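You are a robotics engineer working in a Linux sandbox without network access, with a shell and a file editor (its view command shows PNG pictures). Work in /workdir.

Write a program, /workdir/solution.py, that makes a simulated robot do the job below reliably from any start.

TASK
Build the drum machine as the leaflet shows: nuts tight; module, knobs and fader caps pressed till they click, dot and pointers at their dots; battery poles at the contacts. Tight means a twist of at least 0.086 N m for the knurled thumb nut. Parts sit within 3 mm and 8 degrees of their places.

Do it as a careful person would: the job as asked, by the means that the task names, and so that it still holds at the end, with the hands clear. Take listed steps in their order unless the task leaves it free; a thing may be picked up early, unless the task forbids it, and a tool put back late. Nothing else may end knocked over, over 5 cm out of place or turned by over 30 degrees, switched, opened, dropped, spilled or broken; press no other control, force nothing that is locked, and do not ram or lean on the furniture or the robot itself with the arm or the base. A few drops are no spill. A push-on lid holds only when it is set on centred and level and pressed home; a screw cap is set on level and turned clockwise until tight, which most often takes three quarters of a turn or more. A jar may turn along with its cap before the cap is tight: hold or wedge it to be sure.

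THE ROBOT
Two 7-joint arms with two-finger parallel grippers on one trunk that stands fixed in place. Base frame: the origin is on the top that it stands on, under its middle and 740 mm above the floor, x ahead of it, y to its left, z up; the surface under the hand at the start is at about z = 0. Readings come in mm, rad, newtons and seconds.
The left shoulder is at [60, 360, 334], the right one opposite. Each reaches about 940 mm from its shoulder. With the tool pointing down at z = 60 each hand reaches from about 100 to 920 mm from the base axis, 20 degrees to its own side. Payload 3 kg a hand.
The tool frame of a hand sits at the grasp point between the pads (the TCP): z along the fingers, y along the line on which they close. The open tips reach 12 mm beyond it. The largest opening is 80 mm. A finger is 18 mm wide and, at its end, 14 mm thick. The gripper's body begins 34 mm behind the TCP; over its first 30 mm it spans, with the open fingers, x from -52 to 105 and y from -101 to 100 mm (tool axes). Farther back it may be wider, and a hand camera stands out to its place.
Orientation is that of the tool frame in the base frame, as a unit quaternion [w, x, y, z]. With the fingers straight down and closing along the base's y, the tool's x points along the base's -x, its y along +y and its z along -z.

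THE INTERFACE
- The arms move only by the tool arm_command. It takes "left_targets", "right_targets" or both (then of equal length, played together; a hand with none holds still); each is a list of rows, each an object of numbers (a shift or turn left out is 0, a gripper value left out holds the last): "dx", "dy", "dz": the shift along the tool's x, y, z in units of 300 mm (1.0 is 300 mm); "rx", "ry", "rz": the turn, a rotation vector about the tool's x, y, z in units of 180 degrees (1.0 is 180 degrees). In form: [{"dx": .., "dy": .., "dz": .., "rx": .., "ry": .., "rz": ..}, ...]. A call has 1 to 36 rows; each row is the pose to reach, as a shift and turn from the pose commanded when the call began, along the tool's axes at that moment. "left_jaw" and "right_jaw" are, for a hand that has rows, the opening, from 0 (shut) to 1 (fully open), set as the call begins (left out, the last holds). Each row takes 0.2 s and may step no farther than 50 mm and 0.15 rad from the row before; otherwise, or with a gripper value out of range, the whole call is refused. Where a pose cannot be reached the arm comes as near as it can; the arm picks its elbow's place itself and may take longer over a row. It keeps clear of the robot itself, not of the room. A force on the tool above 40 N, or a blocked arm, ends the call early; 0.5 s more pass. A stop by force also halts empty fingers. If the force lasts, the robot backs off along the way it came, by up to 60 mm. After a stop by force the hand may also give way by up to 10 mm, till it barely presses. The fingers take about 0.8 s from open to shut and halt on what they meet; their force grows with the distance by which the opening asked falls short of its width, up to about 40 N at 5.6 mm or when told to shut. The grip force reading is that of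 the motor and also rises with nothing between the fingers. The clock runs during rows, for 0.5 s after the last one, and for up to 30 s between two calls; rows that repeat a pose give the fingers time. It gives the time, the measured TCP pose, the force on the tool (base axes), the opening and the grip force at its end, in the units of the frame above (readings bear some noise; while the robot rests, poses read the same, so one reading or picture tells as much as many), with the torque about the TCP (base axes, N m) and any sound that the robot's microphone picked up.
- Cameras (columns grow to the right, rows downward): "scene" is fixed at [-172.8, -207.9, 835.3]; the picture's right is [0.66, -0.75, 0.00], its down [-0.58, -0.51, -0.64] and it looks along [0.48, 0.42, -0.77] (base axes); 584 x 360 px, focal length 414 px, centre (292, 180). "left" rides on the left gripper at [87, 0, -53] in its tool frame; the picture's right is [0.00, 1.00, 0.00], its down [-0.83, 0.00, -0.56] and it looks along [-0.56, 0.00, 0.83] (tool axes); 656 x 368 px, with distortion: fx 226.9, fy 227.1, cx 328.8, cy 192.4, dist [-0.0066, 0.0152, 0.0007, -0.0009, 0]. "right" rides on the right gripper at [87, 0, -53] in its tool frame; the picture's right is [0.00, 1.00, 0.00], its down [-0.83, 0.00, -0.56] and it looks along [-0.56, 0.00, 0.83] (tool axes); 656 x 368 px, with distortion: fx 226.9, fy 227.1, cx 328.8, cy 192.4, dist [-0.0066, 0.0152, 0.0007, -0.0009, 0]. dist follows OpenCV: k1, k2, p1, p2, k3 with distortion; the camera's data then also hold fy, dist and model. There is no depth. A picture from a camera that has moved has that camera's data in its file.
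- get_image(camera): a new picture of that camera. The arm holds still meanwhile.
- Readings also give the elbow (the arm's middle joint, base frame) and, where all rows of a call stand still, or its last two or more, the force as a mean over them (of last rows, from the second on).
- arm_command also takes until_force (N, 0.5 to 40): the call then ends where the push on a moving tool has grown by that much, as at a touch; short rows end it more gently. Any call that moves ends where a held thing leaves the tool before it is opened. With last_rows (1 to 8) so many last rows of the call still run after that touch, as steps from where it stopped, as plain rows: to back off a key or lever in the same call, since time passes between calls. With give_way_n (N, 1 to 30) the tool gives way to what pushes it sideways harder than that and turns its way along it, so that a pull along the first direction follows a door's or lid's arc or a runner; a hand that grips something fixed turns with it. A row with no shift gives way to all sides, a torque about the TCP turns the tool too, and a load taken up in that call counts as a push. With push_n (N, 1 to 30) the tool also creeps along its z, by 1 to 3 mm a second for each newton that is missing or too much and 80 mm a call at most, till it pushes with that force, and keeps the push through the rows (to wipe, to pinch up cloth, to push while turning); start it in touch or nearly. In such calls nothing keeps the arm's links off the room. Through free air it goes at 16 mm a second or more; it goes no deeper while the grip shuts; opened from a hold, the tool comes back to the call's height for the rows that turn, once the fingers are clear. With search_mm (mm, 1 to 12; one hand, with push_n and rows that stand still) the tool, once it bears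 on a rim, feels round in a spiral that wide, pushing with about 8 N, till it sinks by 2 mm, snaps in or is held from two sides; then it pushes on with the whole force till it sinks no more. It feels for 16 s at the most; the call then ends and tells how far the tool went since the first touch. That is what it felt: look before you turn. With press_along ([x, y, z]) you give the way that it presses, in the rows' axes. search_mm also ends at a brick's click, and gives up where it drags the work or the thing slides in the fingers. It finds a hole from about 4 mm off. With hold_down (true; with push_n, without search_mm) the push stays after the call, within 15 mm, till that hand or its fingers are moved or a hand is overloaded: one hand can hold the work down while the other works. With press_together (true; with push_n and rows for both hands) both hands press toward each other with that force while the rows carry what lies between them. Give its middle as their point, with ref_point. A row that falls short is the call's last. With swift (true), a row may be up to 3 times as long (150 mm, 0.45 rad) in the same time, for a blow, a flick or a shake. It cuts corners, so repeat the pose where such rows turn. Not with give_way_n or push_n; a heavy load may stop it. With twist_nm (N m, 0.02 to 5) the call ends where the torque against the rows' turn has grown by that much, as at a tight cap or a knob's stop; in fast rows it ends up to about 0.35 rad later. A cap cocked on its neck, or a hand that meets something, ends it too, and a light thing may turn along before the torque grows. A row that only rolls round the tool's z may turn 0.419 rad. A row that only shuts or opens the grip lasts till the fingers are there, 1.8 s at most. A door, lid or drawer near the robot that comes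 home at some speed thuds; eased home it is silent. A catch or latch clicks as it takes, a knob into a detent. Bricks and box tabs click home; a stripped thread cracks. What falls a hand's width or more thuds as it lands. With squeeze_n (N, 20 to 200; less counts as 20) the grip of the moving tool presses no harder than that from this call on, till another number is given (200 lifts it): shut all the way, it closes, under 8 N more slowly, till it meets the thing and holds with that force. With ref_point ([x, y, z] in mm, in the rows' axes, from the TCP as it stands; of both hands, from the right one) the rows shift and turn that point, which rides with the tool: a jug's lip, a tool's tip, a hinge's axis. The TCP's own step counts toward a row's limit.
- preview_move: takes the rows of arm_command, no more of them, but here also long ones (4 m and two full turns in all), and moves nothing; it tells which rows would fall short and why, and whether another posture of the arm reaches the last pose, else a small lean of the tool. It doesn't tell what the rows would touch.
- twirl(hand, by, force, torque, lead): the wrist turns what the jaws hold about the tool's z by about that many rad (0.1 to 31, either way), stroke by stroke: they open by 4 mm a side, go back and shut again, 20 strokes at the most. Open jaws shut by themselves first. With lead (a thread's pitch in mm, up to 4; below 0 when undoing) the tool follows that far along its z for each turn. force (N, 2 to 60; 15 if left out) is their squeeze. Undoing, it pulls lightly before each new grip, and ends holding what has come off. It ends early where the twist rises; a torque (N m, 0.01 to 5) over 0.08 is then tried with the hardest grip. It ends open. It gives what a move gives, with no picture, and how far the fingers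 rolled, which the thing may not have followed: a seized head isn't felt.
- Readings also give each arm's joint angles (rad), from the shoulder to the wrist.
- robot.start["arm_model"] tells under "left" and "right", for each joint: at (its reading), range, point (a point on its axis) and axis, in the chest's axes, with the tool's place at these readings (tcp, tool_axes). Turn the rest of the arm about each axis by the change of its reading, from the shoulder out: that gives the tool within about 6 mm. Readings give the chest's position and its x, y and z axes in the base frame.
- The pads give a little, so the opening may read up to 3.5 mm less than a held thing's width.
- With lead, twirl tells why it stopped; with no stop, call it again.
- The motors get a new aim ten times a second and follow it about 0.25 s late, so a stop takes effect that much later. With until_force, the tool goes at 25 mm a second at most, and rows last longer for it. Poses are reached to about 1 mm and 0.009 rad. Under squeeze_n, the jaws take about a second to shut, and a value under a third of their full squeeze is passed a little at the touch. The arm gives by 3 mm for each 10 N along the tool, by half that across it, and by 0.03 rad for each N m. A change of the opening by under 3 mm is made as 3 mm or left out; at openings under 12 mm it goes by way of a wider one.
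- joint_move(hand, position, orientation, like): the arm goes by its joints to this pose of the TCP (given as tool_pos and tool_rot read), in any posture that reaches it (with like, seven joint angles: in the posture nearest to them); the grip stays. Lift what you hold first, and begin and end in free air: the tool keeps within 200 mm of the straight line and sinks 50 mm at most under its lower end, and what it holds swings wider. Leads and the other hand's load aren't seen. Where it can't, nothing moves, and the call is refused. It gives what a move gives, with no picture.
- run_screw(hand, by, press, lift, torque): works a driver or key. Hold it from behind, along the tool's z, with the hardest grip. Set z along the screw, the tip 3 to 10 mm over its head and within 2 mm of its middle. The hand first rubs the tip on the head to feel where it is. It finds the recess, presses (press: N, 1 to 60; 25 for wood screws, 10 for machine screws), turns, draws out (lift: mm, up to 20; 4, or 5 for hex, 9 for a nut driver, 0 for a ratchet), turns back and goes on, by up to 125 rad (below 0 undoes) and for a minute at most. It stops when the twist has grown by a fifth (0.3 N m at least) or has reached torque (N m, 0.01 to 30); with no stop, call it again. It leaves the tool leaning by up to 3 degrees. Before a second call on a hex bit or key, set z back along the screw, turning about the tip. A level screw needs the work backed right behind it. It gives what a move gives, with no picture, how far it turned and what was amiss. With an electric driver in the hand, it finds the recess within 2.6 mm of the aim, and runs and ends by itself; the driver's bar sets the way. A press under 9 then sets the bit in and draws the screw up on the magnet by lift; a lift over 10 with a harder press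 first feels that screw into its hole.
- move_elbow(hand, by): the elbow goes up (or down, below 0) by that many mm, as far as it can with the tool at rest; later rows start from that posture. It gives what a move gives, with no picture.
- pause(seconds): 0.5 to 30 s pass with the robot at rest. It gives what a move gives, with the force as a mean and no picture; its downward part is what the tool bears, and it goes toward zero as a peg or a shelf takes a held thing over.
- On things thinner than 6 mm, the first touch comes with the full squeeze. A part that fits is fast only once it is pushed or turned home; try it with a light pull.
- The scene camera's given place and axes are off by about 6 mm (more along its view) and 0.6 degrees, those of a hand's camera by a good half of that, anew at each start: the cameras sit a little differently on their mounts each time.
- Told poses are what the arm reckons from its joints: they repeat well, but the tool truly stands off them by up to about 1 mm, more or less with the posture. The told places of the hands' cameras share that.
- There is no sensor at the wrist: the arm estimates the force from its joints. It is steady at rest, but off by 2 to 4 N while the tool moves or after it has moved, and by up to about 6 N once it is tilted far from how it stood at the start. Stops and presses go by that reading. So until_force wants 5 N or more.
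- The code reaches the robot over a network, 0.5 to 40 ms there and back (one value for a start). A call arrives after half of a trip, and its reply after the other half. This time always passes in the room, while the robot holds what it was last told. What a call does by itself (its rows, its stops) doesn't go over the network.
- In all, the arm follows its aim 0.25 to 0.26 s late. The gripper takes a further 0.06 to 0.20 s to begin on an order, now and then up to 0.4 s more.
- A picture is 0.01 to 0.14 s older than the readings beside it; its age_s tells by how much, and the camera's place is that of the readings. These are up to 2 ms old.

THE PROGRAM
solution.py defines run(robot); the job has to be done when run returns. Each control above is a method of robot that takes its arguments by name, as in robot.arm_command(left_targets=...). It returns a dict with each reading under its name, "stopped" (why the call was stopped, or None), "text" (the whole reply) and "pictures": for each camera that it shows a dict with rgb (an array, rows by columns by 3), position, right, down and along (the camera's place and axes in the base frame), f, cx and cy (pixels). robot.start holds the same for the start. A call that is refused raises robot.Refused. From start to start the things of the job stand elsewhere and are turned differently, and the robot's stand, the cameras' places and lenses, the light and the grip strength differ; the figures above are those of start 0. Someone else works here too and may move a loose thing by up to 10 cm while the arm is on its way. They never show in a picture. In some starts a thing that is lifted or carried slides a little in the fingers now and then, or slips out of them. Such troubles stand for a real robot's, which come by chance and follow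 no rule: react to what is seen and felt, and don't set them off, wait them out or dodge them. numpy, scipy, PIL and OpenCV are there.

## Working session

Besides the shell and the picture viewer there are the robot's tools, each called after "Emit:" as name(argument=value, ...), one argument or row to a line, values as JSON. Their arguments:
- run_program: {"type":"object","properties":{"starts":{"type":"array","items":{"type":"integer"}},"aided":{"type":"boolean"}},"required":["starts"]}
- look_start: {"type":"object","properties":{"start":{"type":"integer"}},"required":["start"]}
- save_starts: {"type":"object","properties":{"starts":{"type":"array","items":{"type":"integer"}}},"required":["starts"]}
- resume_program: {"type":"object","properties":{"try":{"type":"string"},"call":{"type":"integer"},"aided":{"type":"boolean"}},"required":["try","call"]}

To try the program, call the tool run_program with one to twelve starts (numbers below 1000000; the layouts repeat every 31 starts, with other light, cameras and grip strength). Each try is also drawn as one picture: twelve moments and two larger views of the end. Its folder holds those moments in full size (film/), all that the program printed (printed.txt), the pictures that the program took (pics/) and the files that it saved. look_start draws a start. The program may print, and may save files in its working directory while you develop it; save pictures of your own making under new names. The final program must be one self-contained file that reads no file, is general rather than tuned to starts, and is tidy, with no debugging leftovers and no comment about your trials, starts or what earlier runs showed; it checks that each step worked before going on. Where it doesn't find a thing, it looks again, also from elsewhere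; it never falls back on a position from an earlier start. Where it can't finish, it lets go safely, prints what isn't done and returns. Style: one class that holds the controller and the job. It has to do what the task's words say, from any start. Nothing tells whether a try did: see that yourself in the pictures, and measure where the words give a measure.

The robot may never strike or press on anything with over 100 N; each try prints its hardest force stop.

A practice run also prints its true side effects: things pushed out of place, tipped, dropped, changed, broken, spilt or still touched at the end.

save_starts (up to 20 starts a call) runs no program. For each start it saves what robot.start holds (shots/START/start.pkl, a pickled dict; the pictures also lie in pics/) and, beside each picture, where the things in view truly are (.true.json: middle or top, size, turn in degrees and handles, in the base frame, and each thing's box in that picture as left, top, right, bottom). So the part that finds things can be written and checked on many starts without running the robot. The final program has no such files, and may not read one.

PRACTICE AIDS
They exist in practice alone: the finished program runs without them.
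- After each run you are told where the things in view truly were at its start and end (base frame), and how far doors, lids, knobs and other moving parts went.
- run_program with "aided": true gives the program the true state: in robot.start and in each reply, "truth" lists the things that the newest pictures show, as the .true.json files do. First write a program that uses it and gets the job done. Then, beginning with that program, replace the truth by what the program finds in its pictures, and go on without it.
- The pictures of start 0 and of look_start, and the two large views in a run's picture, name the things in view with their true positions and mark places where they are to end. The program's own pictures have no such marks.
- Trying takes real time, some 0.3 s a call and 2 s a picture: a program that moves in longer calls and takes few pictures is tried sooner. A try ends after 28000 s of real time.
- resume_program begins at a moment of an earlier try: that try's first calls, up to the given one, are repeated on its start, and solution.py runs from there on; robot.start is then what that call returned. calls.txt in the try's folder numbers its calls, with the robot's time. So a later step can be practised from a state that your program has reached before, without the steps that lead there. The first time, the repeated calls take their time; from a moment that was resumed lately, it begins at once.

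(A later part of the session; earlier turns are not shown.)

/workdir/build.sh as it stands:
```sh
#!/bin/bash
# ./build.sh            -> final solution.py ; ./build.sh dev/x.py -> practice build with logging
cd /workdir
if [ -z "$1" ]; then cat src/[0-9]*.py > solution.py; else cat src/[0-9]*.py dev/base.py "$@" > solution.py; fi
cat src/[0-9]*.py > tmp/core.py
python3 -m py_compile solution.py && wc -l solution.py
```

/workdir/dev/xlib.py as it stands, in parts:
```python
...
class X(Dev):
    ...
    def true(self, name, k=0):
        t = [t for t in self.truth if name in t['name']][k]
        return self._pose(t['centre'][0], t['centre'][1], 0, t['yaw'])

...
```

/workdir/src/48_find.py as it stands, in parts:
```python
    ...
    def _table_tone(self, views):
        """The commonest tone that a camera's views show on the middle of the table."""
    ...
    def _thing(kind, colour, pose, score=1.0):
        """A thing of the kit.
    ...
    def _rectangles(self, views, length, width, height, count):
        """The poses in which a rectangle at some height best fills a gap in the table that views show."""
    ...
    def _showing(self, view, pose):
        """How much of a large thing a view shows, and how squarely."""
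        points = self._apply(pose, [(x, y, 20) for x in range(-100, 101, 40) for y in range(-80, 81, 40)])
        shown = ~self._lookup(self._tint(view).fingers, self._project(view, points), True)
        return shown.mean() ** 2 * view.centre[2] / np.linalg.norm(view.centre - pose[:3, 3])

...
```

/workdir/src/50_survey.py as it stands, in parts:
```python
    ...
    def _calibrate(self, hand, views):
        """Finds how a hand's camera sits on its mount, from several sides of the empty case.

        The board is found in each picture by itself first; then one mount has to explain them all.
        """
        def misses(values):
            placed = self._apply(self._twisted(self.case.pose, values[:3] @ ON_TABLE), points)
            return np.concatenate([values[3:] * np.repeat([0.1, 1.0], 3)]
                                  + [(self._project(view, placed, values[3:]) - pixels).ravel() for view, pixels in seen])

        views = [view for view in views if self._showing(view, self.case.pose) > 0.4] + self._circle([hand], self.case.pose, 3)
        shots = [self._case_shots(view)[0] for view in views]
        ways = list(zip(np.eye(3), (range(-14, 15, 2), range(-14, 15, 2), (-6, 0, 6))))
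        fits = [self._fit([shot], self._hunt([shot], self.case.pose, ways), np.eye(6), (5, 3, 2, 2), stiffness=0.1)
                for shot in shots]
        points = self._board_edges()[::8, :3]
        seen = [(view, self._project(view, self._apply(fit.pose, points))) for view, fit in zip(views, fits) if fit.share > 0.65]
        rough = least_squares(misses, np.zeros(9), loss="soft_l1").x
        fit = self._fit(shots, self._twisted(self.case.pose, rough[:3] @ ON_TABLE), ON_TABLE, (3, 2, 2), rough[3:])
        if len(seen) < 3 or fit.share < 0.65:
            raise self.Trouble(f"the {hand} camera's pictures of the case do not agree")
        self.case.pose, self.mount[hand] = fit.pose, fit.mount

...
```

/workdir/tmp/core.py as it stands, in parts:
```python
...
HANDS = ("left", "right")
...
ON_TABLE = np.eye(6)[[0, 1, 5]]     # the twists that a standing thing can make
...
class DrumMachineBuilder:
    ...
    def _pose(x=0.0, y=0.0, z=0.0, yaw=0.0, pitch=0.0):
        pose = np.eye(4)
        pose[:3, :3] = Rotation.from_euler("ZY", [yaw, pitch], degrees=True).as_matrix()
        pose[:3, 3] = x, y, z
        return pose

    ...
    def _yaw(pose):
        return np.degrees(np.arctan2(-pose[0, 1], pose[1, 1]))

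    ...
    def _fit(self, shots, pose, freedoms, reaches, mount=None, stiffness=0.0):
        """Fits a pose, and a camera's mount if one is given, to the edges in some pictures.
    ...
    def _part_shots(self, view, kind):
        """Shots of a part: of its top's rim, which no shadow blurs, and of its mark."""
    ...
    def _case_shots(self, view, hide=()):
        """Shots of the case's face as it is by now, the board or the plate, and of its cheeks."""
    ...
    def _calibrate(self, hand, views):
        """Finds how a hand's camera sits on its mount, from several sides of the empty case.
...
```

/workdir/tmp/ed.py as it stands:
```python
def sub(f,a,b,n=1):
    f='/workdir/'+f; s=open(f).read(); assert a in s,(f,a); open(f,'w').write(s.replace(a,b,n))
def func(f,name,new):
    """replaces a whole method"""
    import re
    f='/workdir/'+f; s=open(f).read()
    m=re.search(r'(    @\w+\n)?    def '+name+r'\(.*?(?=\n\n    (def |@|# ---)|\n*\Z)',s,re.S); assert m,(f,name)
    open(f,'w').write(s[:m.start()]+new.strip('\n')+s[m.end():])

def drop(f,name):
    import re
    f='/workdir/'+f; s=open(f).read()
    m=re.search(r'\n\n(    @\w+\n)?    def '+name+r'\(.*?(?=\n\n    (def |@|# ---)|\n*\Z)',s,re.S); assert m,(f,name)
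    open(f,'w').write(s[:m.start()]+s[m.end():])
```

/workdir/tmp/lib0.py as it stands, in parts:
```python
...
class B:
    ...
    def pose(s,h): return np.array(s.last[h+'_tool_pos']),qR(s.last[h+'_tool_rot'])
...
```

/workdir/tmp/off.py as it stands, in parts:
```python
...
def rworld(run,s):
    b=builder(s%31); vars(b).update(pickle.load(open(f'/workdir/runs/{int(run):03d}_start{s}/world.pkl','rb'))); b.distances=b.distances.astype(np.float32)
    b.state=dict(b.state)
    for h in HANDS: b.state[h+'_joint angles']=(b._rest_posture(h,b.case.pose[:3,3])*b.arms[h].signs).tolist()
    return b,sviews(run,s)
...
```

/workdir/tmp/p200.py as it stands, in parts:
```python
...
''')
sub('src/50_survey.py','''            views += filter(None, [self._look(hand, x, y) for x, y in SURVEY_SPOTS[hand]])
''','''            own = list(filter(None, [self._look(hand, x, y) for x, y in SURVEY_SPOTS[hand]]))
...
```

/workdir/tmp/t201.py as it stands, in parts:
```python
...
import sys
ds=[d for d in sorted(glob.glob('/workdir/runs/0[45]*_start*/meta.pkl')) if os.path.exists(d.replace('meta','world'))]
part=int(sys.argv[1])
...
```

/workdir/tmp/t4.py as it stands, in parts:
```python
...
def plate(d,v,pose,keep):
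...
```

```bash
cd /workdir && cat src/60_watch.py src/70_job.py
```

```text
    # ------------------------------------------------------------------ keeping track

    def _of_sort(self, sort, things):
        return [thing for thing in things if self._sort(thing) == sort]

    def _missing(self, sort):
        """How many parts of a sort are not accounted for."""
        known = [part for part in self.loose if not part.doubts] + [held.thing for held in self.held.values() if held]
        return STOCK.get(sort, 1) - len(self._of_sort(sort, known + self.done))

    def _update(self, view):
        """Brings the small parts' places up to date with a picture: someone may have moved one."""
        def pixel(part):
            return self._project(view, part.pose[:3, 3] + [0, 0, 8])

        def plain(part):
            steep = np.linalg.norm(view.centre - part.pose[:3, 3]) < 2 * view.centre[2]
            return part.kind != "plate" and not part.astray and steep and not self._lookup(view.fingers, pixel(part), True)

        seen = list(filter(plain, self._parts_in([view])))
        for part in list(filter(plain, self.loose)):
            same = [other for other in self._of_sort(self._sort(part), seen) if self._apart(other, part) < 16]
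            if same and self._apart(same[0], part) > 6:
                part.pose, part.measured = self._alike(part.kind, same[0].pose, part.pose), False
            elif not same and self._lookup(view.table, pixel(part), False):
                self._forget(part)
        for part in seen:
            sort = self._sort(part)
            wanted = len(self._of_sort(sort, self.done)) < STOCK[sort] and self._missing(sort) >= 0
            new = all(self._distance(other, part.pose[:3, 3]) > 6 for other in self.loose)
            if wanted and new and part.score > 0.6 and self._mapped(part) < 40:
                self.loose.append(part)
                self._unmap([part])

    def _forget(self, part):
        self.loose = [other for other in self.loose if other is not part]

    def _alike(self, kind, pose, like):
        """Of the poses that are all one for a kind of part, the one turned most like another."""
        turn = SYMMETRY[kind] or 1e-3
        return pose @ self._pose(yaw=turn * np.round((self._yaw(like) - self._yaw(pose)) / turn))

    def _locate(self, view, kind, pose, ways, turn=0):
        """Fits a part to a picture: shifted along some ways by some steps, and turned within a range.

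        The plate is large enough to be fitted in all six freedoms. The battery's band is as dark as
        a shadow, so it is told by its colour.
        """
        shots = self._part_shots(view, kind)
        if kind == "plate":
            return self._fit(shots, pose, np.eye(6), (9, 6, 3, 2), stiffness=0.5)
        hints = []
        if kind == "battery":
            unbanded = self._coloured(self._tint(view), "orange") | self._coloured(view, "red") | view.table
            band = self._along(self._ring(*MARKS[kind].shape)[::-1], 0.7)
            hints = [(view, cv2.blur(unbanded.astype(np.float32), (3, 3)), lambda pose: band, view.fingers)]
        turn *= kind != "nut"
        pose = self._hunt(shots + hints, pose, ways, np.arange(-turn / 2, turn / 2 + 1, 4))
        freedoms = [(*way, 0, 0, 0) for way, _ in ways] + [(0, 0, 0, *30 * pose[:3, 2])] * bool(turn)
        fit = self._fit(shots, pose, freedoms, (2, 1.5), stiffness=0.3)
        if hints:
            fit.share = min(fit.share + 0.15, 1 - self._covers(view, unbanded, fit.pose, *MARKS[kind].shape))
        elif kind in MARKS:
            fine = self._fit(shots[1:], fit.pose, freedoms, (1.5, 1.5), stiffness=3.0)
            fit.pose, fit.share = fine.pose, min(fit.share + 0.2, fine.share)
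        if kind == "knob" and fit.share > SURE:
            fit.pose = self._pointed(view, fit.pose)
        return fit

    def _pointed(self, view, pose):
        """A knob's pose, turned to the middle line of its pointer where that is well within its top."""
        x, y = np.mgrid[-2.6:2.7:0.2, 2.0:6.6:0.25]
        points = np.dstack([x, y, np.full_like(x, MARKS["knob"].shape[4])])
        line = pose
        for _ in range(3):
            shades = self._sample(view.light, self._project(view, self._apply(line, points)))[..., 0]
            weights = np.maximum(shades - shades.mean(0), 1e-9)
            middles = np.r_[self._apply(np.linalg.inv(line), pose[:3, 3])[0], (weights * x).sum(0) / weights.sum(0)]
            slope, shift = np.polyfit(np.r_[0, y[0]], middles, 1, w=np.r_[2, np.ones(len(y[0]))])
            line = line @ self._pose(shift, yaw=-np.degrees(slope))
        return pose @ self._pose(yaw=self._yaw(np.linalg.inv(pose) @ line))

    def _covers(self, view, mask, pose, length, width, x, y, z):
        """The share of a level face of a part that a mask covers."""
        points = self._along(self._ring(0.65 * length, 0.65 * width, x, y, z), 1.0)[:, :3]
        return self._lookup(mask, self._project(view, self._apply(pose, points)), False).mean()

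    def _measure(self, view, part):
        """Finds just how a part stands on the table, and tells whether it does so the right way up."""
        ways = [(way, np.arange(-13, 14)) for way in np.eye(3)[:2]]
        plate = part.kind == "plate"
        fit = self._locate(view, part.kind, part.pose if plate else self._standing(part), ways, HANDLING[part.kind].turn)
        part.astray = fit.share < (SURE if plate else UPRIGHT)
        if not part.astray:
            part.pose, part.measured, part.doubts = fit.pose, True, 0
        elif plate:
            self._forget(part)
        return not part.astray

    def _level_pad(self, view, seat):
        """The fit of a pad on a seat; it has no share if the picture looks more like one that is cocked on its switch."""
        shots = self._part_shots(view, "pad")
        cocked = [self._fit(shots, seat @ self._pose(yaw=yaw) @ self._pose(2.6, 0, 3, pitch=9), ON_TABLE, (3, 2, 1.5), stiffness=1.0)
                  for yaw in range(0, 360, 90)]
        fit = self._fit(shots, seat, ON_TABLE, (2.5, 1.5), stiffness=1.0)
        fit.share *= fit.share > max(other.share for other in cocked) - 0.15
        return fit

    def _on_seat(self, view, step):
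        """The pose of a step's part if a picture shows it on its seat or a little above it, else None."""
        ways = [(np.eye(3)[2], np.arange(-2, 7, 0.5)), (view.tool[:3, 1], np.arange(-2, 2.5, 0.5))]
        fit = (self._level_pad(view, self._seat(step)) if step.kind == "pad"
               else self._locate(view, step.kind, self._seat(step), ways, 360 if step.kind == "knob" else 24))
        length, width, _, top, x, y, _ = SOLIDS[step.kind][0]
        coloured = self._covers(view, self._coloured(self._tint(view), step.colour), fit.pose, length, width, x, y, top)
        return fit.pose if fit.share > SURE and (step.kind == "plate" or coloured > 0.25) else None

    def _track_case(self, view, hide=()):
        """Finds just how the case stands, for the hand that took a picture over it; tells whether it is there.

        A little height and tilt are let in as well: they take up the arm's own errors in this posture.
        """
        shots = self._case_shots(view, hide)
        level = self._pose(*self.case.pose[:2, 3], 0.0, self._yaw(self.case.pose))
        rough = self._fit(shots, level, ON_TABLE, (7, 4, 2, 2))
        fine = self._fit(shots[:1], rough.pose, np.diag([1, 1, 0.75, 0.2, 0.2, 1]), (3, 2, 2), stiffness=2.0)
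        if max(rough.share, fine.share - 0.25) < SURE:
            self._find_case(view.camera)
            return False
        self.case.pose = fine.pose
        return True

    def _find_case(self, hand):
        """Looks for the case from high above, near its last place."""
        x, y = self.case.pose[:2, 3]
        for dx, dy in ((0, 0), (80, -80), (80, 80)):
            view = self._look(hand, x + dx, y + dy)
            case = view and self._find_large("case", [view])
            if case:
                self.case.pose = case.pose
                return
        raise self.Trouble("the case is not to be seen")

    def _search(self, sort, first=()):
        """Looks for a missing part of some sort: from some spots first, then all over the table."""
        hands = sorted(HANDS, key=self.parked.__contains__)
        examined = []
        for hand, *spot in [*first, *((hand, *spot) for hand in hands for spot in SURVEY_SPOTS[hand])]:
            with suppress(self.Trouble):
                self._take_over(hand, np.array(spot))
                view = self._look(hand, *spot)
                if view:
                    self._seek(view, sort, examined)
            if self._missing(sort) <= 0:
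                return

    def _seek(self, view, sort, examined):
        """Adds the parts of a sort that a picture shows; those that are in doubt are examined, once."""
        if sort[0] == "plate":
            self.loose += filter(None, [self._find_plate(view) or self._find_large("plate", [view])])
            return
        self._update(view)
        for part in self._suspects(view, sort):
            if self._missing(sort) > 0 and all(self._apart(part, other) > 25 for other in examined):
                examined.append(part)
                if self._examine(part):
                    self.loose.append(part)

    # ------------------------------------------------------------------ the job

    def _fetch(self, step):
        """Takes up a part for a step, in a grip that can bring it to its seat; gives the hand."""
        sort = self._sort(step)
        for _ in range(16):
            if all(part.doubts for part in self._of_sort(sort, self.loose)):
                self._search(sort)
            parts = self._of_sort(sort, self.loose)
            if not parts:
                raise self.Trouble(f"no {step.colour} {step.kind} is to be seen")
            parts = [part for part in parts if part.doubts == min(other.doubts for other in parts)]
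            strays = [part for part in parts if part.astray or self._aloft(part)]
            if strays:
                self._right(strays[0])
                continue
            seatings = {hand: self._seatings(hand, step) for hand in HANDS}
            if not any(seatings.values()):
                self._relent()
                raise self.Trouble(f"neither hand reaches the {step.kind}'s seat")
            plan = self._plan(parts, step, seatings)
            if not plan or plan.cost > FLIP:
                plan = self._cheapest([plan, self._relay_plan(parts, step, seatings)])
            if not plan:
                self._look_closer(parts)
                raise self.Trouble(f"neither hand can bring the {step.kind} to its seat")
            hand = plan.pick.hand
            if step.kind == "plate" and plan.spot is None and self.gauged != hand:
                self._review(hand)
                self.gauged = hand if self._gauge(plan.seating, step) else None
            elif self._hover(plan.pick):
                self._pick_up(plan.pick)
                if plan.spot is None:
                    return hand
                held = self.held[hand]
                held.chances = 0
                self._set_down(hand, [plan.spot @ self._pose(yaw=turn) for turn in (0, self._yaw(plan.pick.grip @ held.pose))])
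        raise self.Trouble(f"the {step.kind} is not where it is seen")

    def _gauge(self, seating, step):
        """Measures the case with an empty hand from over a seat; gives the picture if the hand is still over it."""
        view = self._view_from(seating)
        return self._track_case(view) and self._close_by(seating.hand, self._seat(step) @ seating.grip) and view

    def _review(self, hand):
        """After a mishap, makes sure that the parts which lie loose in the case are still in their seats."""
        steps = [step for step in self.done if self.shaken and not HANDLING[step.kind].push]
        for view in self._circle([hand], self.case.pose, 3) if steps else []:
            if self._track_case(view):
                steps = [step for step in steps if not self._sits(view, step)]
        self.shaken = False
        self.done = [step for step in self.done if step not in steps]
        if steps:
            raise self.Trouble(f"the {steps[0].kind} is out of its seat")

    def _deliver(self, hand, step):
        """Brings the part in a hand over its seat; gives the tool's pose on the part as it is to sit.

        The plate hides the case from the camera, so for it the case has to be gauged beforehand.
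        """
        held = self.held[hand]
        held.chances -= 1
        for _ in range(4):
            ready = held.chances >= 0 and (self.gauged == hand if step.kind == "plate" else not held.thing.astray)
            seating = ready and self._cheapest(self._seatings(hand, step))
            if not seating:
                self._put_aside(hand)
                raise self.Trouble(f"the {step.kind} has to be taken anew")
            turn = seating.grip @ held.pose
            view = self._view_from(seating)
            if step.kind != "pad":
                self._check_hold(view)
            grip = turn @ np.linalg.inv(held.pose)
            if step.kind == "plate" or self._track_case(view, self._hulls(step.kind, view.tool @ held.pose)):
                if self._close_by(hand, self._seat(step) @ grip):
                    return grip
        raise self.Trouble(f"the {step.kind} does not come over its seat")

    def _regrip(self, step):
        """Takes hold again of a part that was left on its seat; gives the hand."""
        seating = self._cheapest(seating for hand in HANDS for seating in self._seatings(hand, step))
        view = seating and self._gauge(seating, step)
        if not view:
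            self._relent()
            raise self.Trouble(f"no hand comes over the {step.kind}")
        pose = self._on_seat(view, step)
        if pose is None:
            self.placed, self.lost = None, SimpleNamespace(thing=step, hand=seating.hand)
            raise self.Trouble(f"the {step.kind} has left its seat")
        vars(seating).update(part=self._thing(*self._sort(step), pose),
                             opening=self._span(step.kind, seating.grip) + HANDLING[step.kind].free)
        self._grasp(seating)
        return seating.hand

    def _relent(self):
        """Lets the hands come closer to things, and in the end try again what has failed."""
        self.leeway = min(self.leeway + 2, 6)
        self.berth -= 4
        if self.berth < ROBOT_GAP - 8:
            self.berth, self.barred = ROBOT_GAP, []

    def _misgive(self, reason):
        """Has a part's last work done again; if that changes nothing, says so and leaves it be."""
        self.misgivings += 1
        if self.misgivings <= 2:
            raise self.Trouble(reason)
        print(f"Not sure: {reason}.")

    def _sits(self, view, step):
        pose = self._on_seat(view, step)
        miss = np.full(6, np.inf) if pose is None else self._between(self._seat(step), pose)
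        return np.linalg.norm(miss[:3]) < 4 and abs(miss[5]) < 8

    def _verify(self, hand, step):
        """Checks in a picture, and if that leaves doubt from other sides, that a step's part sits as it should."""
        def shown(view):
            return (step.kind == "plate" or self._track_case(view)) and self._sits(view, step)

        if not shown(self._snap(hand)) and not all(map(shown, self._circle([hand], self._pose(*self._seat(step)[:2, 3]), 2))):
            self._misgive(f"the {step.kind} does not sit right")

    def _arrange(self):
        """Puts those pads first that a hand can hardly set in without a finger on the next seat in the row."""
        def rank(step):
            costs = [seating.cost for hand in HANDS if step.kind == "pad" for seating in self._seatings(hand, step)
                     if abs(seating.grip[0, 1]) < 0.5]
            return list(HANDLING).index(step.kind), -max(min(costs, default=np.inf), FLIP / 2)

        self.steps.sort(key=rank)

    def _undone(self):
        return [step for step in self.steps if step not in self.done]

    def _attempt(self):
        """Does what is left of the next step.

        A nut looks the same from both ends; if it has only spun on its stud, it is on its head.
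        """
        step = self._undone()[0]
        way = HANDLING[step.kind]
        hand = next((hand for hand in HANDS if self.held[hand]), None)
        if self.placed:
            hand = self._regrip(step)
            part = self.held[hand].thing
            part.inverted = step.kind == "nut" and self.run > 2 * FREE_RUN
            part.astray |= part.inverted
            if part.inverted or not way.push and step.kind != "nut":
                self.placed = None
                self._draw_up(hand)
        if not self.placed:
            hand = hand or self._fetch(step)
            self._insert(hand, step, self._deliver(hand, step))
            self.placed = step
        if step.kind == "knob" and not self.clicked:
            self._point(hand)
        if way.push:
            self._press(hand, step)
        if step.kind == "nut":
            with self._trying(hand, self._raised(self.aim[hand], CARRY_HEIGHT - way.rest)):
                self._screw(hand, step)
        self._let_go(hand, way.free)
        self._verify(hand, step)
        self.done.append(step)

    def _recover(self):
        """Gets the hands up and free after some trouble, and looks for what has slipped out of them."""
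        self.gauged = None
        for hand in HANDS:
            if self._tool(hand)[2, 3] < CARRY_HEIGHT and (self.placed or not self.held[hand]):
                self.aim[hand] = self._tool(hand)
                self._let_go(hand, 5.0)
            self._draw_up(hand)
            with suppress(self.Trouble):
                self._back_off(hand)
        lost, self.lost = self.lost, None
        if lost and not self.placed:
            self._search(self._sort(lost.thing), [(lost.hand, *self._tool(lost.hand)[:2, 3], 300.0)])

    def _complete(self, action):
        """Tries something till it works, and recovers in between. A fit that breaks down counts as trouble."""
        for attempt in range(ATTEMPTS):
            try:
                if attempt:
                    self._recover()
                return action()
            except (self.Trouble, ValueError, cv2.error):
                if attempt == ATTEMPTS - 1:
                    raise

    def _withdraw(self):
        """Sets down what is still held and takes the hands up and away."""
        for hand in HANDS:
            if self.held[hand] and self.placed:
                self._let_go(hand, 5.0)
            self._draw_up(hand)
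            if self.held[hand]:
                self._put_aside(hand)
            if self.case:
                self._park(hand, self.case.pose[:3, 3])

    def build(self):
        """Does the whole job, or as much of it as it can."""
        try:
            self._complete(self._survey)
            self._arrange()
            while self._undone():
                self._complete(self._attempt)
                self.barred, self.leeway, self.berth = [], 0.0, ROBOT_GAP
                self.placed, self.misgivings = None, 0
        except Exception as trouble:
            print(f"Stopped: {trouble}.")
            print("Not done:", ", ".join(f"{step.colour} {step.kind}" for step in self._undone()))
        try:
            self._withdraw()
        except self.Trouble as trouble:
            print(f"The hands could not be taken away: {trouble}.")
```

```bash
cd /workdir/tmp && cat > e1.py <<'E'
from ed import *
func('src/48_find.py','_find_large','''
    def _find_large(self, kind, views):
        """The case or the loose plate: the best fit among the gaps of its size, or None.

        The case is found before the cameras are calibrated, so its height is left free in the fit.
        """
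        length, width, height = (234.0, 186.0, 30.0) if kind == "case" else (208.0, 180.0, 3.0)
        freedoms = np.eye(6)[[0, 1, 2, 5]] if kind == "case" else ON_TABLE
        fits = []
        for guess in self._rectangles(views, length, width, height, 6):
            for view in sorted(views, key=lambda view: -self._showing(view, guess))[:3]:
                shots = self._case_shots(view) if kind == "case" else self._part_shots(view, kind)
                fits += [self._fit(shots, guess @ self._pose(yaw=yaw), freedoms, (7, 5, 3, 2, 2)) for yaw in (0, 180)]
        best = max(fits, key=lambda fit: fit.share * fit.matched, default=None)
        if not best or best.share <= 0.55:
            return None
        return self._thing(kind, "cream", self._pose(*best.pose[:2, 3], 0.0, self._yaw(best.pose)), best.share)
''')
E
python3 e1.py && cd .. && ./build.sh && cd tmp && cat > t202.py <<'E'
# the survey worked out anew with the camera's told place spoilt further
from off import *
import sys,time
def trial(r,s,first,extra):
    b,V=rworld(r,s); true=b.case.pose.copy(); m=dict(b.mount); plate=[p.pose for p in b.loose if p.kind=='plate']; n=len(b.loose)
    b.mount={h:np.zeros(6) for h in HANDS}
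    A=V[first:first+18]
    for v in A:
        e=extra[v.camera]-m[v.camera]      # so that the mount to find is extra
        v.centre=v.centre-v.axes@e[:3]; v.axes=v.axes@cv2.Rodrigues(np.radians(-e[3:]))[0]
    W=[v for v in A if v.centre[2]>400][:12]; C=[v for v in A if v.centre[2]<300]
    for h in HANDS: b.table_tint[h]=b._table_tone([v for v in W if v.camera==h])
    t=time.time(); b.case=b._find_large('case',W); t=time.time()-t
    if not b.case: print(r,s,'NO CASE'); return
    d0=np.linalg.norm(b.case.pose[:2,3]-true[:2,3])
    b._circle=lambda hands,pose,count:[v for v in C if v.camera==hands[0]]
    try:
        for h in reversed(HANDS): b._calibrate(h,[v for v in W if v.camera==h])
    except b.Trouble as e: print(r,s,'TROUBLE',e,extra); return
    p=b._find_large('plate',W)
    print(r,s,'%.1fs share %.2f d%.1f -> %.2f'%(t,b.case.score,d0,np.linalg.norm(b.case.pose[:2,3]-true[:2,3])),*[np.abs(b.mount[h]-extra[h]).max().round(2) for h in HANDS],'plate',p and (round(p.score,2),np.linalg.norm(p.pose[:2,3]-plate[0][:2,3]).round(1)),len(C),flush=True)
part=int(sys.argv[1]); rng=np.random.default_rng(part)
ds=[d for d in sorted(glob.glob('/workdir/runs/0[45]*_start*/meta.pkl')) if os.path.exists(d.replace('meta','world'))][18:]
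for d in ds[::-1][part::2]:
    r,s=d.split('/')[-2].split('_start')
    extra={h:np.r_[rng.normal(0,3.5,2),rng.choice([-1,1])*rng.uniform(10,16),rng.normal(0,.5,3)] for h in HANDS}
    trial(r,int(s),48 if s=='279' else 0,extra)
E
export OMP_NUM_THREADS=1 OPENBLAS_NUM_THREADS=1; (timeout 560 python3 t202.py 0 > o0.txt 2>&1 &  timeout 560 python3 t202.py 1 > o1.txt 2>&1; wait); sort o0.txt o1.txt
```

```text
2223 solution.py
                                                                                                                                                                                                                                         ~~~~~^^^
    print(r,s,'%.1fs share %.2f d%.1f -> %.2f'%(t,b.case.score,d0,np.linalg.norm(b.case.pose[:2,3]-true[:2,3])),*[np.abs(b.mount[h]-extra[h]).max().round(2) for h in HANDS],'plate',p and (round(p.score,2),np.linalg.norm(p.pose[:2,3]-plate[0][:2,3]).round(1)),len(C),flush=True)
    trial(r,int(s),48 if s=='279' else 0,extra)
    ~~~~~^^^^^^^^^^^^^^^^^^^^^^^^^^^^^^^^^^^^^^
  File "/workdir/tmp/t202.py", line 21, in trial
  File "/workdir/tmp/t202.py", line 27, in <module>
046 155 1.1s share 0.97 d8.0 -> 0.00 0.14 0.1 plate (np.float64(1.0), np.float64(0.0)) 6
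046 171 1.1s share 0.94 d11.4 -> 0.00 0.11 0.14 plate (np.float64(1.0), np.float64(0.0)) 6
047 190 1.1s share 0.96 d1.8 -> 0.00 0.15 0.1 plate (np.float64(1.0), np.float64(0.0)) 6
047 195 1.1s share 0.93 d8.1 -> 0.02 0.15 0.06 plate (np.float64(1.0), np.float64(0.1)) 6
047 206 1.1s share 0.95 d5.1 -> 0.00 0.04 0.14 plate (np.float64(1.0), np.float64(0.0)) 6
047 209 1.1s share 0.96 d5.3 -> 0.00 0.16 0.16 plate (np.float64(1.0), np.float64(0.0)) 6
048 218 1.1s share 0.93 d8.8 -> 0.00 0.02 0.16 plate (np.float64(1.0), np.float64(0.1)) 6
048 222 1.1s share 0.96 d7.7 -> 0.00 0.03 0.37 plate (np.float64(1.0), np.float64(0.0)) 6
048 228 1.1s share 0.97 d2.0 -> 0.00 0.02 0.21 plate (np.float64(1.0), np.float64(0.0)) 6
048 232 1.2s share 0.96 d3.8 -> 0.00 0.07 0.21 plate (np.float64(1.0), np.float64(1.0)) 6
048 236 1.2s share 0.91 d11.1 -> 0.14 0.45 0.15 plate (np.float64(1.0), np.float64(0.2)) 6
048 242 1.2s share 0.96 d1.8 -> 0.01 0.16 0.17 plate (np.float64(1.0), np.float64(0.1)) 6
048 244 1.3s share 0.92 d4.8 -> 0.01 0.01 0.04 plate (np.float64(1.0), np.float64(0.5)) 6
049 230 1.1s share 0.96 d5.3 -> 0.00 0.27 0.09 plate (np.float64(1.0), np.float64(0.0)) 6
049 236 1.2s share 0.97 d6.6 -> 0.11 0.31 0.17 plate (np.float64(1.0), np.float64(0.1)) 6
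049 238 1.1s share 0.96 d6.1 -> 0.00 0.17 0.03 plate (np.float64(1.0), np.float64(0.0)) 6
049 246 TROUBLE the right camera's pictures of the case do not agree {'left': array([-2.32,  3.27, 12.98,  0.09, -0.32, -0.19]), 'right': array([-3.82, -4.47, 15.59,  0.29,  0.65, -0.38])}
049 247 1.2s share 0.96 d4.6 -> 0.00 0.22 0.14 plate (np.float64(0.98), np.float64(0.1)) 6
049 264 1.2s share 0.97 d13.3 -> 0.00 0.18 0.17 plate (np.float64(1.0), np.float64(0.0)) 6
049 5 1.1s share 0.97 d6.4 -> 0.00 0.12 0.08 plate (np.float64(1.0), np.float64(0.0)) 6
049 9 1.1s share 0.97 d3.4 -> 0.02 0.12 0.2 plate (np.float64(0.99), np.float64(0.0)) 6
050 279 1.2s share 0.97 d3.0 -> 0.01 0.21 0.11 plate (np.float64(1.0), np.float64(0.0)) 6
050 280 1.1s share 0.96 d10.6 -> 0.00 0.1 0.09 plate (np.float64(1.0), np.float64(0.0)) 6
050 281 TROUBLE the right camera's pictures of the case do not agree {'left': array([-0.61, -1.48, 15.82, -0.06,  1.06, -0.56]), 'right': array([ -1.32,   7.15, -15.5 ,   0.33,  -0.26,  -0.82])}
050 289 1.2s share 0.97 d2.8 -> 0.02 0.11 0.07 plate (np.float64(1.0), np.float64(0.0)) 6
050 294 1.2s share 0.96 d3.4 -> 0.00 0.04 0.26 plate (np.float64(1.0), np.float64(0.0)) 6
050 297 TROUBLE the left camera's pictures of the case do not agree {'left': array([-0.77, -4.36, 15.18, -0.16,  0.21,  0.52]), 'right': array([ -0.45,   4.78, -14.02,   0.18,   0.45,   0.05])}
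050 302 1.2s share 0.96 d2.7 -> 0.00 0.26 0.06 plate (np.float64(1.0), np.float64(0.0)) 6
050 306 1.2s share 0.93 d3.1 -> 0.00 0.12 0.13 plate (np.float64(1.0), np.float64(1.1)) 6
IndexError: list index out of range
Traceback (most recent call last):
```

```bash
cd /workdir/tmp && cat > e1.py <<'E'
from ed import *
sub('src/50_survey.py','(range(-14, 15, 2), range(-14, 15, 2), (-6, 0, 6))','(range(-20, 21, 2), range(-20, 21, 2), range(-12, 13, 6))')
E
python3 e1.py && cd .. && ./build.sh && cd tmp && sed -i "s/'plate',p and (round(p.score,2),np.linalg.norm(p.pose\[:2,3\]-plate\[0\]\[:2,3\]).round(1))/'plate',p and round(float(p.score),2)/" t202.py && export OMP_NUM_THREADS=1 OPENBLAS_NUM_THREADS=1; (timeout 560 python3 t202.py 0 > o0.txt 2>&1 &  timeout 560 python3 t202.py 1 > o1.txt 2>&1; wait); sort o0.txt o1.txt
```

```text
2223 solution.py
046 155 1.1s share 0.97 d8.0 -> 0.00 0.14 0.1 plate 1.0 6
046 165 1.1s share 0.97 d4.7 -> 0.12 0.14 0.19 plate 1.0 6
046 171 1.1s share 0.94 d11.4 -> 0.00 0.11 0.14 plate 1.0 6
046 188 1.2s share 0.91 d14.4 -> 0.13 0.41 0.22 plate 1.0 6
047 190 1.1s share 0.96 d1.8 -> 0.00 0.16 0.1 plate 1.0 6
047 192 1.1s share 0.96 d1.6 -> 0.01 0.08 0.14 plate 1.0 6
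047 195 1.1s share 0.93 d8.1 -> 0.02 0.15 0.07 plate 1.0 6
047 204 1.1s share 0.92 d10.8 -> 0.00 0.22 0.04 plate 1.0 6
047 206 1.1s share 0.95 d5.1 -> 0.00 0.04 0.13 plate 1.0 6
047 208 1.1s share 0.95 d4.0 -> 0.01 0.05 0.47 plate 1.0 6
047 209 1.2s share 0.96 d5.3 -> 0.00 0.16 0.15 plate 1.0 6
047 210 1.2s share 0.96 d0.7 -> 0.10 0.22 0.11 plate 1.0 6
048 218 1.2s share 0.93 d8.8 -> 0.00 0.02 0.16 plate 1.0 6
048 220 1.2s share 0.94 d6.0 -> 0.00 0.13 0.14 plate 1.0 6
048 222 1.2s share 0.96 d7.7 -> 0.01 0.03 0.37 plate 1.0 6
048 224 1.2s share 0.98 d8.0 -> 0.00 0.34 0.27 plate 1.0 6
048 228 1.2s share 0.97 d2.0 -> 0.00 0.02 0.21 plate 1.0 6
048 230 1.2s share 0.98 d6.8 -> 0.00 0.31 0.21 plate 1.0 6
048 232 1.2s share 0.96 d3.8 -> 0.00 0.07 0.21 plate 1.0 6
048 234 1.2s share 0.98 d17.1 -> 0.00 0.15 0.27 plate 1.0 6
048 236 1.2s share 0.91 d11.1 -> 0.14 0.45 0.15 plate 1.0 6
048 238 1.2s share 0.95 d6.0 -> 0.00 0.11 0.26 plate 1.0 6
048 242 1.2s share 0.96 d1.8 -> 0.01 0.16 0.16 plate 1.0 6
048 244 1.2s share 0.92 d4.8 -> 0.01 0.01 0.04 plate 1.0 6
049 230 1.2s share 0.96 d5.3 -> 0.00 0.27 0.09 plate 1.0 6
049 236 1.2s share 0.97 d6.6 -> 0.11 0.31 0.17 plate 1.0 6
049 238 1.1s share 0.96 d6.1 -> 0.00 0.17 0.03 plate 1.0 6
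049 246 1.2s share 0.95 d6.1 -> 0.00 0.11 0.12 plate 1.0 6
049 247 1.2s share 0.96 d4.6 -> 0.00 0.22 0.14 plate 0.98 6
049 264 1.2s share 0.97 d13.3 -> 0.00 0.18 0.17 plate 1.0 6
049 5 1.2s share 0.97 d6.4 -> 0.00 0.12 0.08 plate 1.0 6
049 9 1.2s share 0.97 d3.4 -> 0.02 0.12 0.2 plate 0.99 6
050 279 1.2s share 0.97 d3.0 -> 0.01 0.21 0.11 plate 1.0 6
050 280 1.2s share 0.96 d10.6 -> 0.00 0.1 0.09 plate 1.0 6
050 281 1.2s share 0.98 d6.6 -> 0.00 0.27 0.24 plate 1.0 6
050 289 1.1s share 0.97 d2.8 -> 0.01 0.11 0.07 plate 1.0 6
050 294 1.2s share 0.96 d3.4 -> 0.00 0.04 0.26 plate 1.0 6
050 297 1.2s share 0.94 d1.0 -> 0.01 0.08 0.28 plate 1.0 6
050 302 1.2s share 0.96 d2.7 -> 0.00 0.25 0.06 plate 1.0 6
050 306 1.2s share 0.93 d3.1 -> 0.00 0.12 0.14 plate 1.0 6
```

```bash
cd /workdir && cat src/10_geom.py src/20_kin.py src/25_room.py src/30_motion.py
```

```text
    # ------------------------------------------------------------------ geometry

    @staticmethod
    def _pose(x=0.0, y=0.0, z=0.0, yaw=0.0, pitch=0.0):
        pose = np.eye(4)
        pose[:3, :3] = Rotation.from_euler("ZY", [yaw, pitch], degrees=True).as_matrix()
        pose[:3, 3] = x, y, z
        return pose

    @classmethod
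    def _down(cls, x, y, z, yaw=0.0, pitch=0.0):
        """A tool pose with the fingers down; at yaw 0 the camera is on the side of -x."""
        return cls._pose(x, y, z, yaw, pitch) @ POINTING_DOWN

    @staticmethod
    def _shifted(pose, x=0.0, y=0.0, z=0.0):
        pose = pose.copy()
        pose[:3, 3] += x, y, z
        return pose

    @staticmethod
    def _twisted(pose, twist):
        """The pose shifted by twist[:3] and turned about its origin by twist[3:] (degrees)."""
        pose = pose.copy()
        pose[:3, :3] = cv2.Rodrigues(np.radians(twist[3:6]))[0] @ pose[:3, :3]
        pose[:3, 3] += twist[:3]
        return pose

    @staticmethod
    def _between(start, end):
        """The twist, in base axes, that takes one pose to another."""
        turn = Rotation.from_matrix(end[:3, :3] @ start[:3, :3].T).as_rotvec(degrees=True)
        return np.r_[end[:3, 3] - start[:3, 3], turn]

    @staticmethod
    def _apply(pose, points):
        return np.asarray(points, float) @ pose[:3, :3].T + pose[:3, 3]

    @staticmethod
    def _yaw(pose):
        return np.degrees(np.arctan2(-pose[0, 1], pose[1, 1]))

    @staticmethod
    def _ring(length, width, x=0.0, y=0.0, z=0.0):
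        """Corners of a level rectangle, or of a circle if the width is 0, anticlockwise."""
        if width:
            flat = np.array([[1, -1], [1, 1], [-1, 1], [-1, -1]]) * [length / 2, width / 2]
        else:
            angles = np.linspace(0, 2 * np.pi, 24, endpoint=False)
            flat = np.c_[np.cos(angles), np.sin(angles)] * length / 2
        return np.c_[flat + [x, y], np.full(len(flat), z)]

    @classmethod
    def _corners(cls, *solids):
        return np.vstack([cls._ring(length, width, x, y, z)
                          for length, width, foot, top, x, y, _ in solids for z in (foot, top)])

    @staticmethod
    def _along(ring, spacing, margin=0.0):
        """Points on a closed polygon with their directions, as rows of six numbers."""
        rows = []
        for start, end in zip(ring, np.roll(ring, -1, axis=0)):
            length = np.linalg.norm(end - start)
            count = max(1, int((length - 2 * margin) / spacing))
            steps = margin + (np.arange(count) + 0.5) * (length - 2 * margin) / count
            way = (end - start) / length
            rows.append(np.c_[start + steps[:, None] * way, np.tile(way, (count, 1))])
        return np.vstack(rows)

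    # ------------------------------------------------------------------ kinematics

    def _read_arm(self, hand):
        """Shoulder, joint ranges and the signs that mirror this arm into a common convention."""
        model = self.robot.start["arm_model"][hand]
        mirror = np.sign(model["axis"][0][2])
        signs = np.array([mirror, 1, mirror, 1, mirror, 1, mirror])
        shoulder = np.array(model["point"][1]) + [0, 0, self.robot.start["chest position"][2]]
        return SimpleNamespace(shoulder=shoulder, signs=signs, side=np.sign(shoulder[1]),
                               limits=np.sort(np.array(model["range"]) * signs[:, None]) + [0.05, -0.05])

    def _joints(self, hand):
        return np.array(self.state[hand + "_joint angles"]) * self.arms[hand].signs

    def _tool(self, hand):
        w, x, y, z = self.state[hand + "_tool_rot"]
        pose = np.eye(4)
        pose[:3, :3] = Rotation.from_quat([x, y, z, w]).as_matrix()
        pose[:3, 3] = self.state[hand + "_tool_pos"]
        return pose

    @staticmethod
    def _turns(axis, angles):
        """Rotation matrices about y or z, one for each angle."""
        cos, sin = np.cos(angles), np.sin(angles)
        zero, one = np.zeros_like(cos), np.ones_like(cos)
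        rows = ([cos, -sin, zero, sin, cos, zero, zero, zero, one] if axis == "z"
                else [cos, zero, sin, zero, one, zero, -sin, zero, cos])
        return np.stack(rows, -1).reshape(-1, 3, 3)

    def _chain(self, hand, joints):
        """Link rotations, elbow, wrist and tool poses for rows of joint angles."""
        joints = np.atleast_2d(joints)
        links, turn = [], np.eye(3)
        for axis, angles in zip("zyzyzyz", joints.T):
            turn = turn @ self._turns(axis, angles)
            links.append(turn)
        elbow = self.arms[hand].shoulder + links[2] @ UPPER_ARM
        wrist = elbow + links[3] @ FOREARM
        tool = np.tile(np.eye(4), (len(joints), 1, 1))
        tool[:, :3, :3], tool[:, :3, 3] = links[6], wrist + links[5] @ WRIST
        return SimpleNamespace(links=links, elbow=elbow, wrist=wrist, tool=tool)

    def _solve(self, hand, pose):
        """All postures that reach a pose, in closed form for a sweep of the last joint."""
        arm = self.arms[hand]
        q7 = np.tile(np.arange(*arm.limits[6], 0.02), 2)
        branch = np.repeat([1, -1], len(q7) // 2)
        link6 = pose[:3, :3] @ self._turns("z", -q7)
        back = arm.shoulder - pose[:3, 3] + link6 @ WRIST
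        upper, fore = np.linalg.norm(UPPER_ARM), np.linalg.norm(FOREARM)
        straight = np.arctan2(*UPPER_ARM[::2]) - np.arctan2(*FOREARM[::2])
        with np.errstate(invalid="ignore"):
            q4 = straight + np.arccos(((back ** 2).sum(1) - upper ** 2 - fore ** 2) / (2 * upper * fore))
            seen4 = -(self._turns("y", -q4) @ UPPER_ARM + FOREARM)
            seen6 = np.einsum("nji,nj->ni", link6, back)
            q6 = (branch * np.arccos(seen4[:, 2] / np.hypot(seen6[:, 0], seen6[:, 2]))
                  - np.arctan2(seen6[:, 0], seen6[:, 2]))
        seen5 = np.einsum("nij,nj->ni", self._turns("y", q6), seen6)
        q5 = np.arctan2(0.0, seen4[:, 0]) - np.arctan2(seen5[:, 1], seen5[:, 0])
        link3 = link6 @ self._turns("y", -q6) @ self._turns("z", -q5) @ self._turns("y", -q4)
        found = []
        for lean in (1, -1):
            q1 = np.arctan2(lean * link3[:, 1, 2], lean * link3[:, 0, 2])
            q2 = lean * np.arccos(np.clip(link3[:, 2, 2], -1, 1))
            q3 = np.arctan2(lean * link3[:, 2, 1], -lean * link3[:, 2, 0])
            found.append(np.c_[q1, q2, q3, q4, q5, q6, q7])
        found = np.vstack(found)
        found[:, :6] = (found[:, :6] + np.pi) % (2 * np.pi) - np.pi
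        return found[((found >= arm.limits[:, 0]) & (found <= arm.limits[:, 1])).all(1)]

    def _strain(self, hand, joints):
        """How awkward postures are: twisted, with the elbow low, or near a joint's end."""
        limits = self.arms[hand].limits
        slack = np.minimum(joints - limits[:, 0], limits[:, 1] - joints)
        slack[:, 3] = np.minimum(2 * slack[:, 3], joints[:, 3] - 0.45)
        sideways = np.abs(self._chain(hand, joints).links[3][:, 2, 1])
        return (0.3 * np.abs(joints[:, 2]) + 0.5 * np.abs(joints[:, 4]) + 4 * sideways ** 2
                + 60 * (np.maximum(0.2 - slack, 0) ** 2).sum(1))

    # ------------------------------------------------------------------ room to move in

    def _spheres(self, hand, joints, opening=FULL_OPENING, load=None):
        """Middles and radii of the spheres that cover an arm, its fingers and points of a load."""
        chain = self._chain(hand, joints)
        fingers = FINGER_SPHERES + [0, opening / 2, 0, 0]
        extra = [fingers, fingers * [1, -1, 1, 1]] + ([] if load is None else [np.c_[load, np.ones(len(load))]])
        model = np.vstack([ARM_SPHERES, np.insert(np.vstack(extra), 0, 6, axis=1)])
        link = model[:, 0].astype(int)
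        shoulder = np.broadcast_to(self.arms[hand].shoulder, chain.elbow.shape)
        origins = np.stack([shoulder] * 3 + [chain.elbow, chain.wrist, chain.wrist, chain.tool[:, :3, 3]], 1)
        turns = np.stack(chain.links, 1)
        return origins[:, link] + np.einsum("nsij,sj->nsi", turns[:, link], model[:, 1:4]), model[:, 4]

    def _base_spheres(self, hand):
        x, y, _ = self.arms[hand].shoulder
        return np.array([(x - 75, y, 40, 85), (x, y, 20, 87), (x, y, 60, 85), (x, y, 100, 81), (x, y, 140, 81),
                         (x, y, 180, 80), (x, y, 240, 64), (x, y, 300, 62)], float)

    @staticmethod
    def _gap(middles, radii, others):
        """For each row of spheres, the least distance to some other spheres."""
        squares = ((middles ** 2).sum(2)[..., None] - 2 * middles @ others[:, :3].T + (others[:, :3] ** 2).sum(1))
        return (np.sqrt(np.maximum(squares, 0)) - radii[:, None] - others[:, 3]).min((1, 2))

    def _robot_gap(self, hand, middles, radii, other_joints=None):
        """How far an arm stays from the other one and from its own base."""
        other = self._other(hand)
        theirs, sizes = self._spheres(other, self._joints(other) if other_joints is None else other_joints)
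        rest = np.vstack([np.c_[theirs[0], sizes], self._base_spheres(other)])
        own = np.vstack([self._base_spheres(hand)] + [np.c_[middles[:1, :2].mean(1), [[62.0]]]])
        upper = np.linalg.norm(middles[:, 8:, None] - middles[:, None, :3], axis=3) - radii[8:, None] - radii[:3]
        return np.minimum.reduce([self._gap(middles, radii, rest), self._gap(middles[:, 8:], radii[8:], own),
                                  upper.min((1, 2))])

    def _room_gap(self, middles, radii, ignore=()):
        """How far spheres stay from the wall, the post, what the map holds and the things of the kit."""
        gap = np.minimum((self.wall - middles[..., 0] - radii).min(1), self._gap(middles, radii, POST_SPHERES))
        cells = np.round((middles[..., :2] - MAP_CORNER) / MAP_CELL).astype(int)
        cells = np.clip(cells, 0, np.array(MAP_SHAPE) - 1)
        above = np.maximum(middles[..., 2] - MAP_LEVELS[:, None, None] - 10, 0)
        mapped = np.hypot(self.distances[:, cells[..., 0], cells[..., 1]], above).min(0)
        gap = np.minimum(gap, (mapped - radii).min(1) + self.leeway)
        low = middles[..., 2].min(0) - radii < 110
        if low.any():
            for thing in self._things():
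                if not any(thing is other for other in ignore):
                    gap = np.minimum(gap, (self._distance(thing, middles[:, low]) - radii[low]).min(1))
        return gap

    def _gaps(self, hand, joints, opening, load=None, ignore=(), other_joints=None):
        """For rows of joint angles, how far an arm stays from the robot and the room, and each sphere from the table."""
        middles, radii = self._spheres(hand, joints, opening, load)
        return (self._robot_gap(hand, middles, radii, other_joints), self._room_gap(middles[:, 4:], radii[4:], ignore),
                middles[..., 2] - radii)

    def _distance(self, thing, points):
        """Distances of points from a thing, below zero inside it."""
        local = (points - thing.pose[:3, 3]) @ thing.pose[:3, :3]
        least = np.inf
        for length, width, foot, top, x, y, _ in BULK.get(thing.kind, SOLIDS[thing.kind]):
            off = np.abs(local - [x, y, (foot + top) / 2])
            if not width:
                off[..., 0], off[..., 1] = np.linalg.norm(off[..., :2], axis=-1), -length
            out = off - [length / 2, width / 2, (top - foot) / 2]
            least = np.minimum(least, np.linalg.norm(np.maximum(out, 0), axis=-1) + np.minimum(out.max(-1), 0))
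        return least

    def _things(self):
        return self.loose + ([self.case] if self.case else [])

    @staticmethod
    def _other(hand):
        return HANDS[hand == "left"]


    # ------------------------------------------------------------------ moves

    def _call(self, control, **arguments):
        try:
            self.state = getattr(self.robot, control)(**arguments)
        except self.robot.Refused as refusal:
            raise self.Trouble(f"{control} was refused: {refusal}") from refusal
        self.clicked |= any(sound in self.state["text"].partition("heard:")[2] for sound in ("snap", "click"))
        for hand, held in self.held.items():
            if held and (self.state[hand + "_width"] < held.width - 5 or "left the tool" in str(self.state["stopped"])):
                self.held[hand], self.lost = None, SimpleNamespace(thing=held.thing, hand=hand)
                self.shaken = True
                raise self.Trouble(f"the {held.thing.kind} slipped out of the fingers")
        return self.state

    def _play(self, hand, poses, opening=None, **options):
        """Takes a hand through poses in one call, and keeps track of the pose last commanded."""
        start = self.aim[hand]
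        rows = []
        for pose in poses:
            twist = self._between(start, pose).reshape(2, 3) @ start[:3, :3] / [[300.0], [180.0]]
            rows.append(dict(zip(("dx", "dy", "dz", "rx", "ry", "rz"), twist.ravel().tolist())))
        options[hand + "_targets"] = rows
        if opening is not None:
            options[hand + "_jaw"] = float(np.clip(opening / FULL_OPENING, 0, 1))
        reply = self._call("arm_command", **options)
        cut = reply["stopped"] or "push_n" in options or "out of reach" in reply["text"]
        self.aim[hand] = self._tool(hand) if cut else poses[-1]
        self.berth += 4 * ("would meet" in reply["text"])
        return reply

    def _line(self, hand, *corners, step=40.0, rest=1, **options):
        """Moves a hand straight from pose to pose, by so many mm a row, and rests at the last for some rows."""
        poses = []
        for start, end in zip((self.aim[hand], *corners), corners):
            twist = self._between(start, end)
            count = int(np.ceil(max(np.linalg.norm(twist[:3]) / step, np.linalg.norm(twist[3:]) / 7.5, 1)))
            poses += [self._twisted(start, twist * row / count) for row in range(1, count + 1)]
        return self._play(hand, poses + poses[-1:] * rest, **options)

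    def _align(self, hand, pose):
        """Brings a hand level with a pose more closely than one move does, by coming in anew where it is off."""
        for _ in range(8):
            miss = self._between(self._tool(hand), pose)[:2]
            off = np.abs(miss) > 0.25
            if not off.any():
                return
            aim = self._shifted(self.aim[hand], *(0.4 * miss * off))
            self._play(hand, [self._shifted(aim, *(-3.0 * np.sign(miss) * off)), aim, aim])

    def _jaws(self, hand, opening, **options):
        self._play(hand, [self.aim[hand]], opening, **options)
        return self.state[hand + "_width"]

    def _swing(self, hand, pose, joints):
        """Goes by the joints to a pose, in the posture given; tells whether the robot took that on."""
        x, y, z, w = Rotation.from_matrix(pose[:3, :3]).as_quat().tolist()
        try:
            reply = self._call("joint_move", hand=hand, position=pose[:3, 3].tolist(), orientation=[w, x, y, z],
                               like=(joints * self.arms[hand].signs).tolist())
        except self.Trouble:
            if self.lost:
                raise
            return False
        self.aim[hand] = self._tool(hand) if reply["stopped"] else pose
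        self._expect_at(hand, pose)
        return True
```

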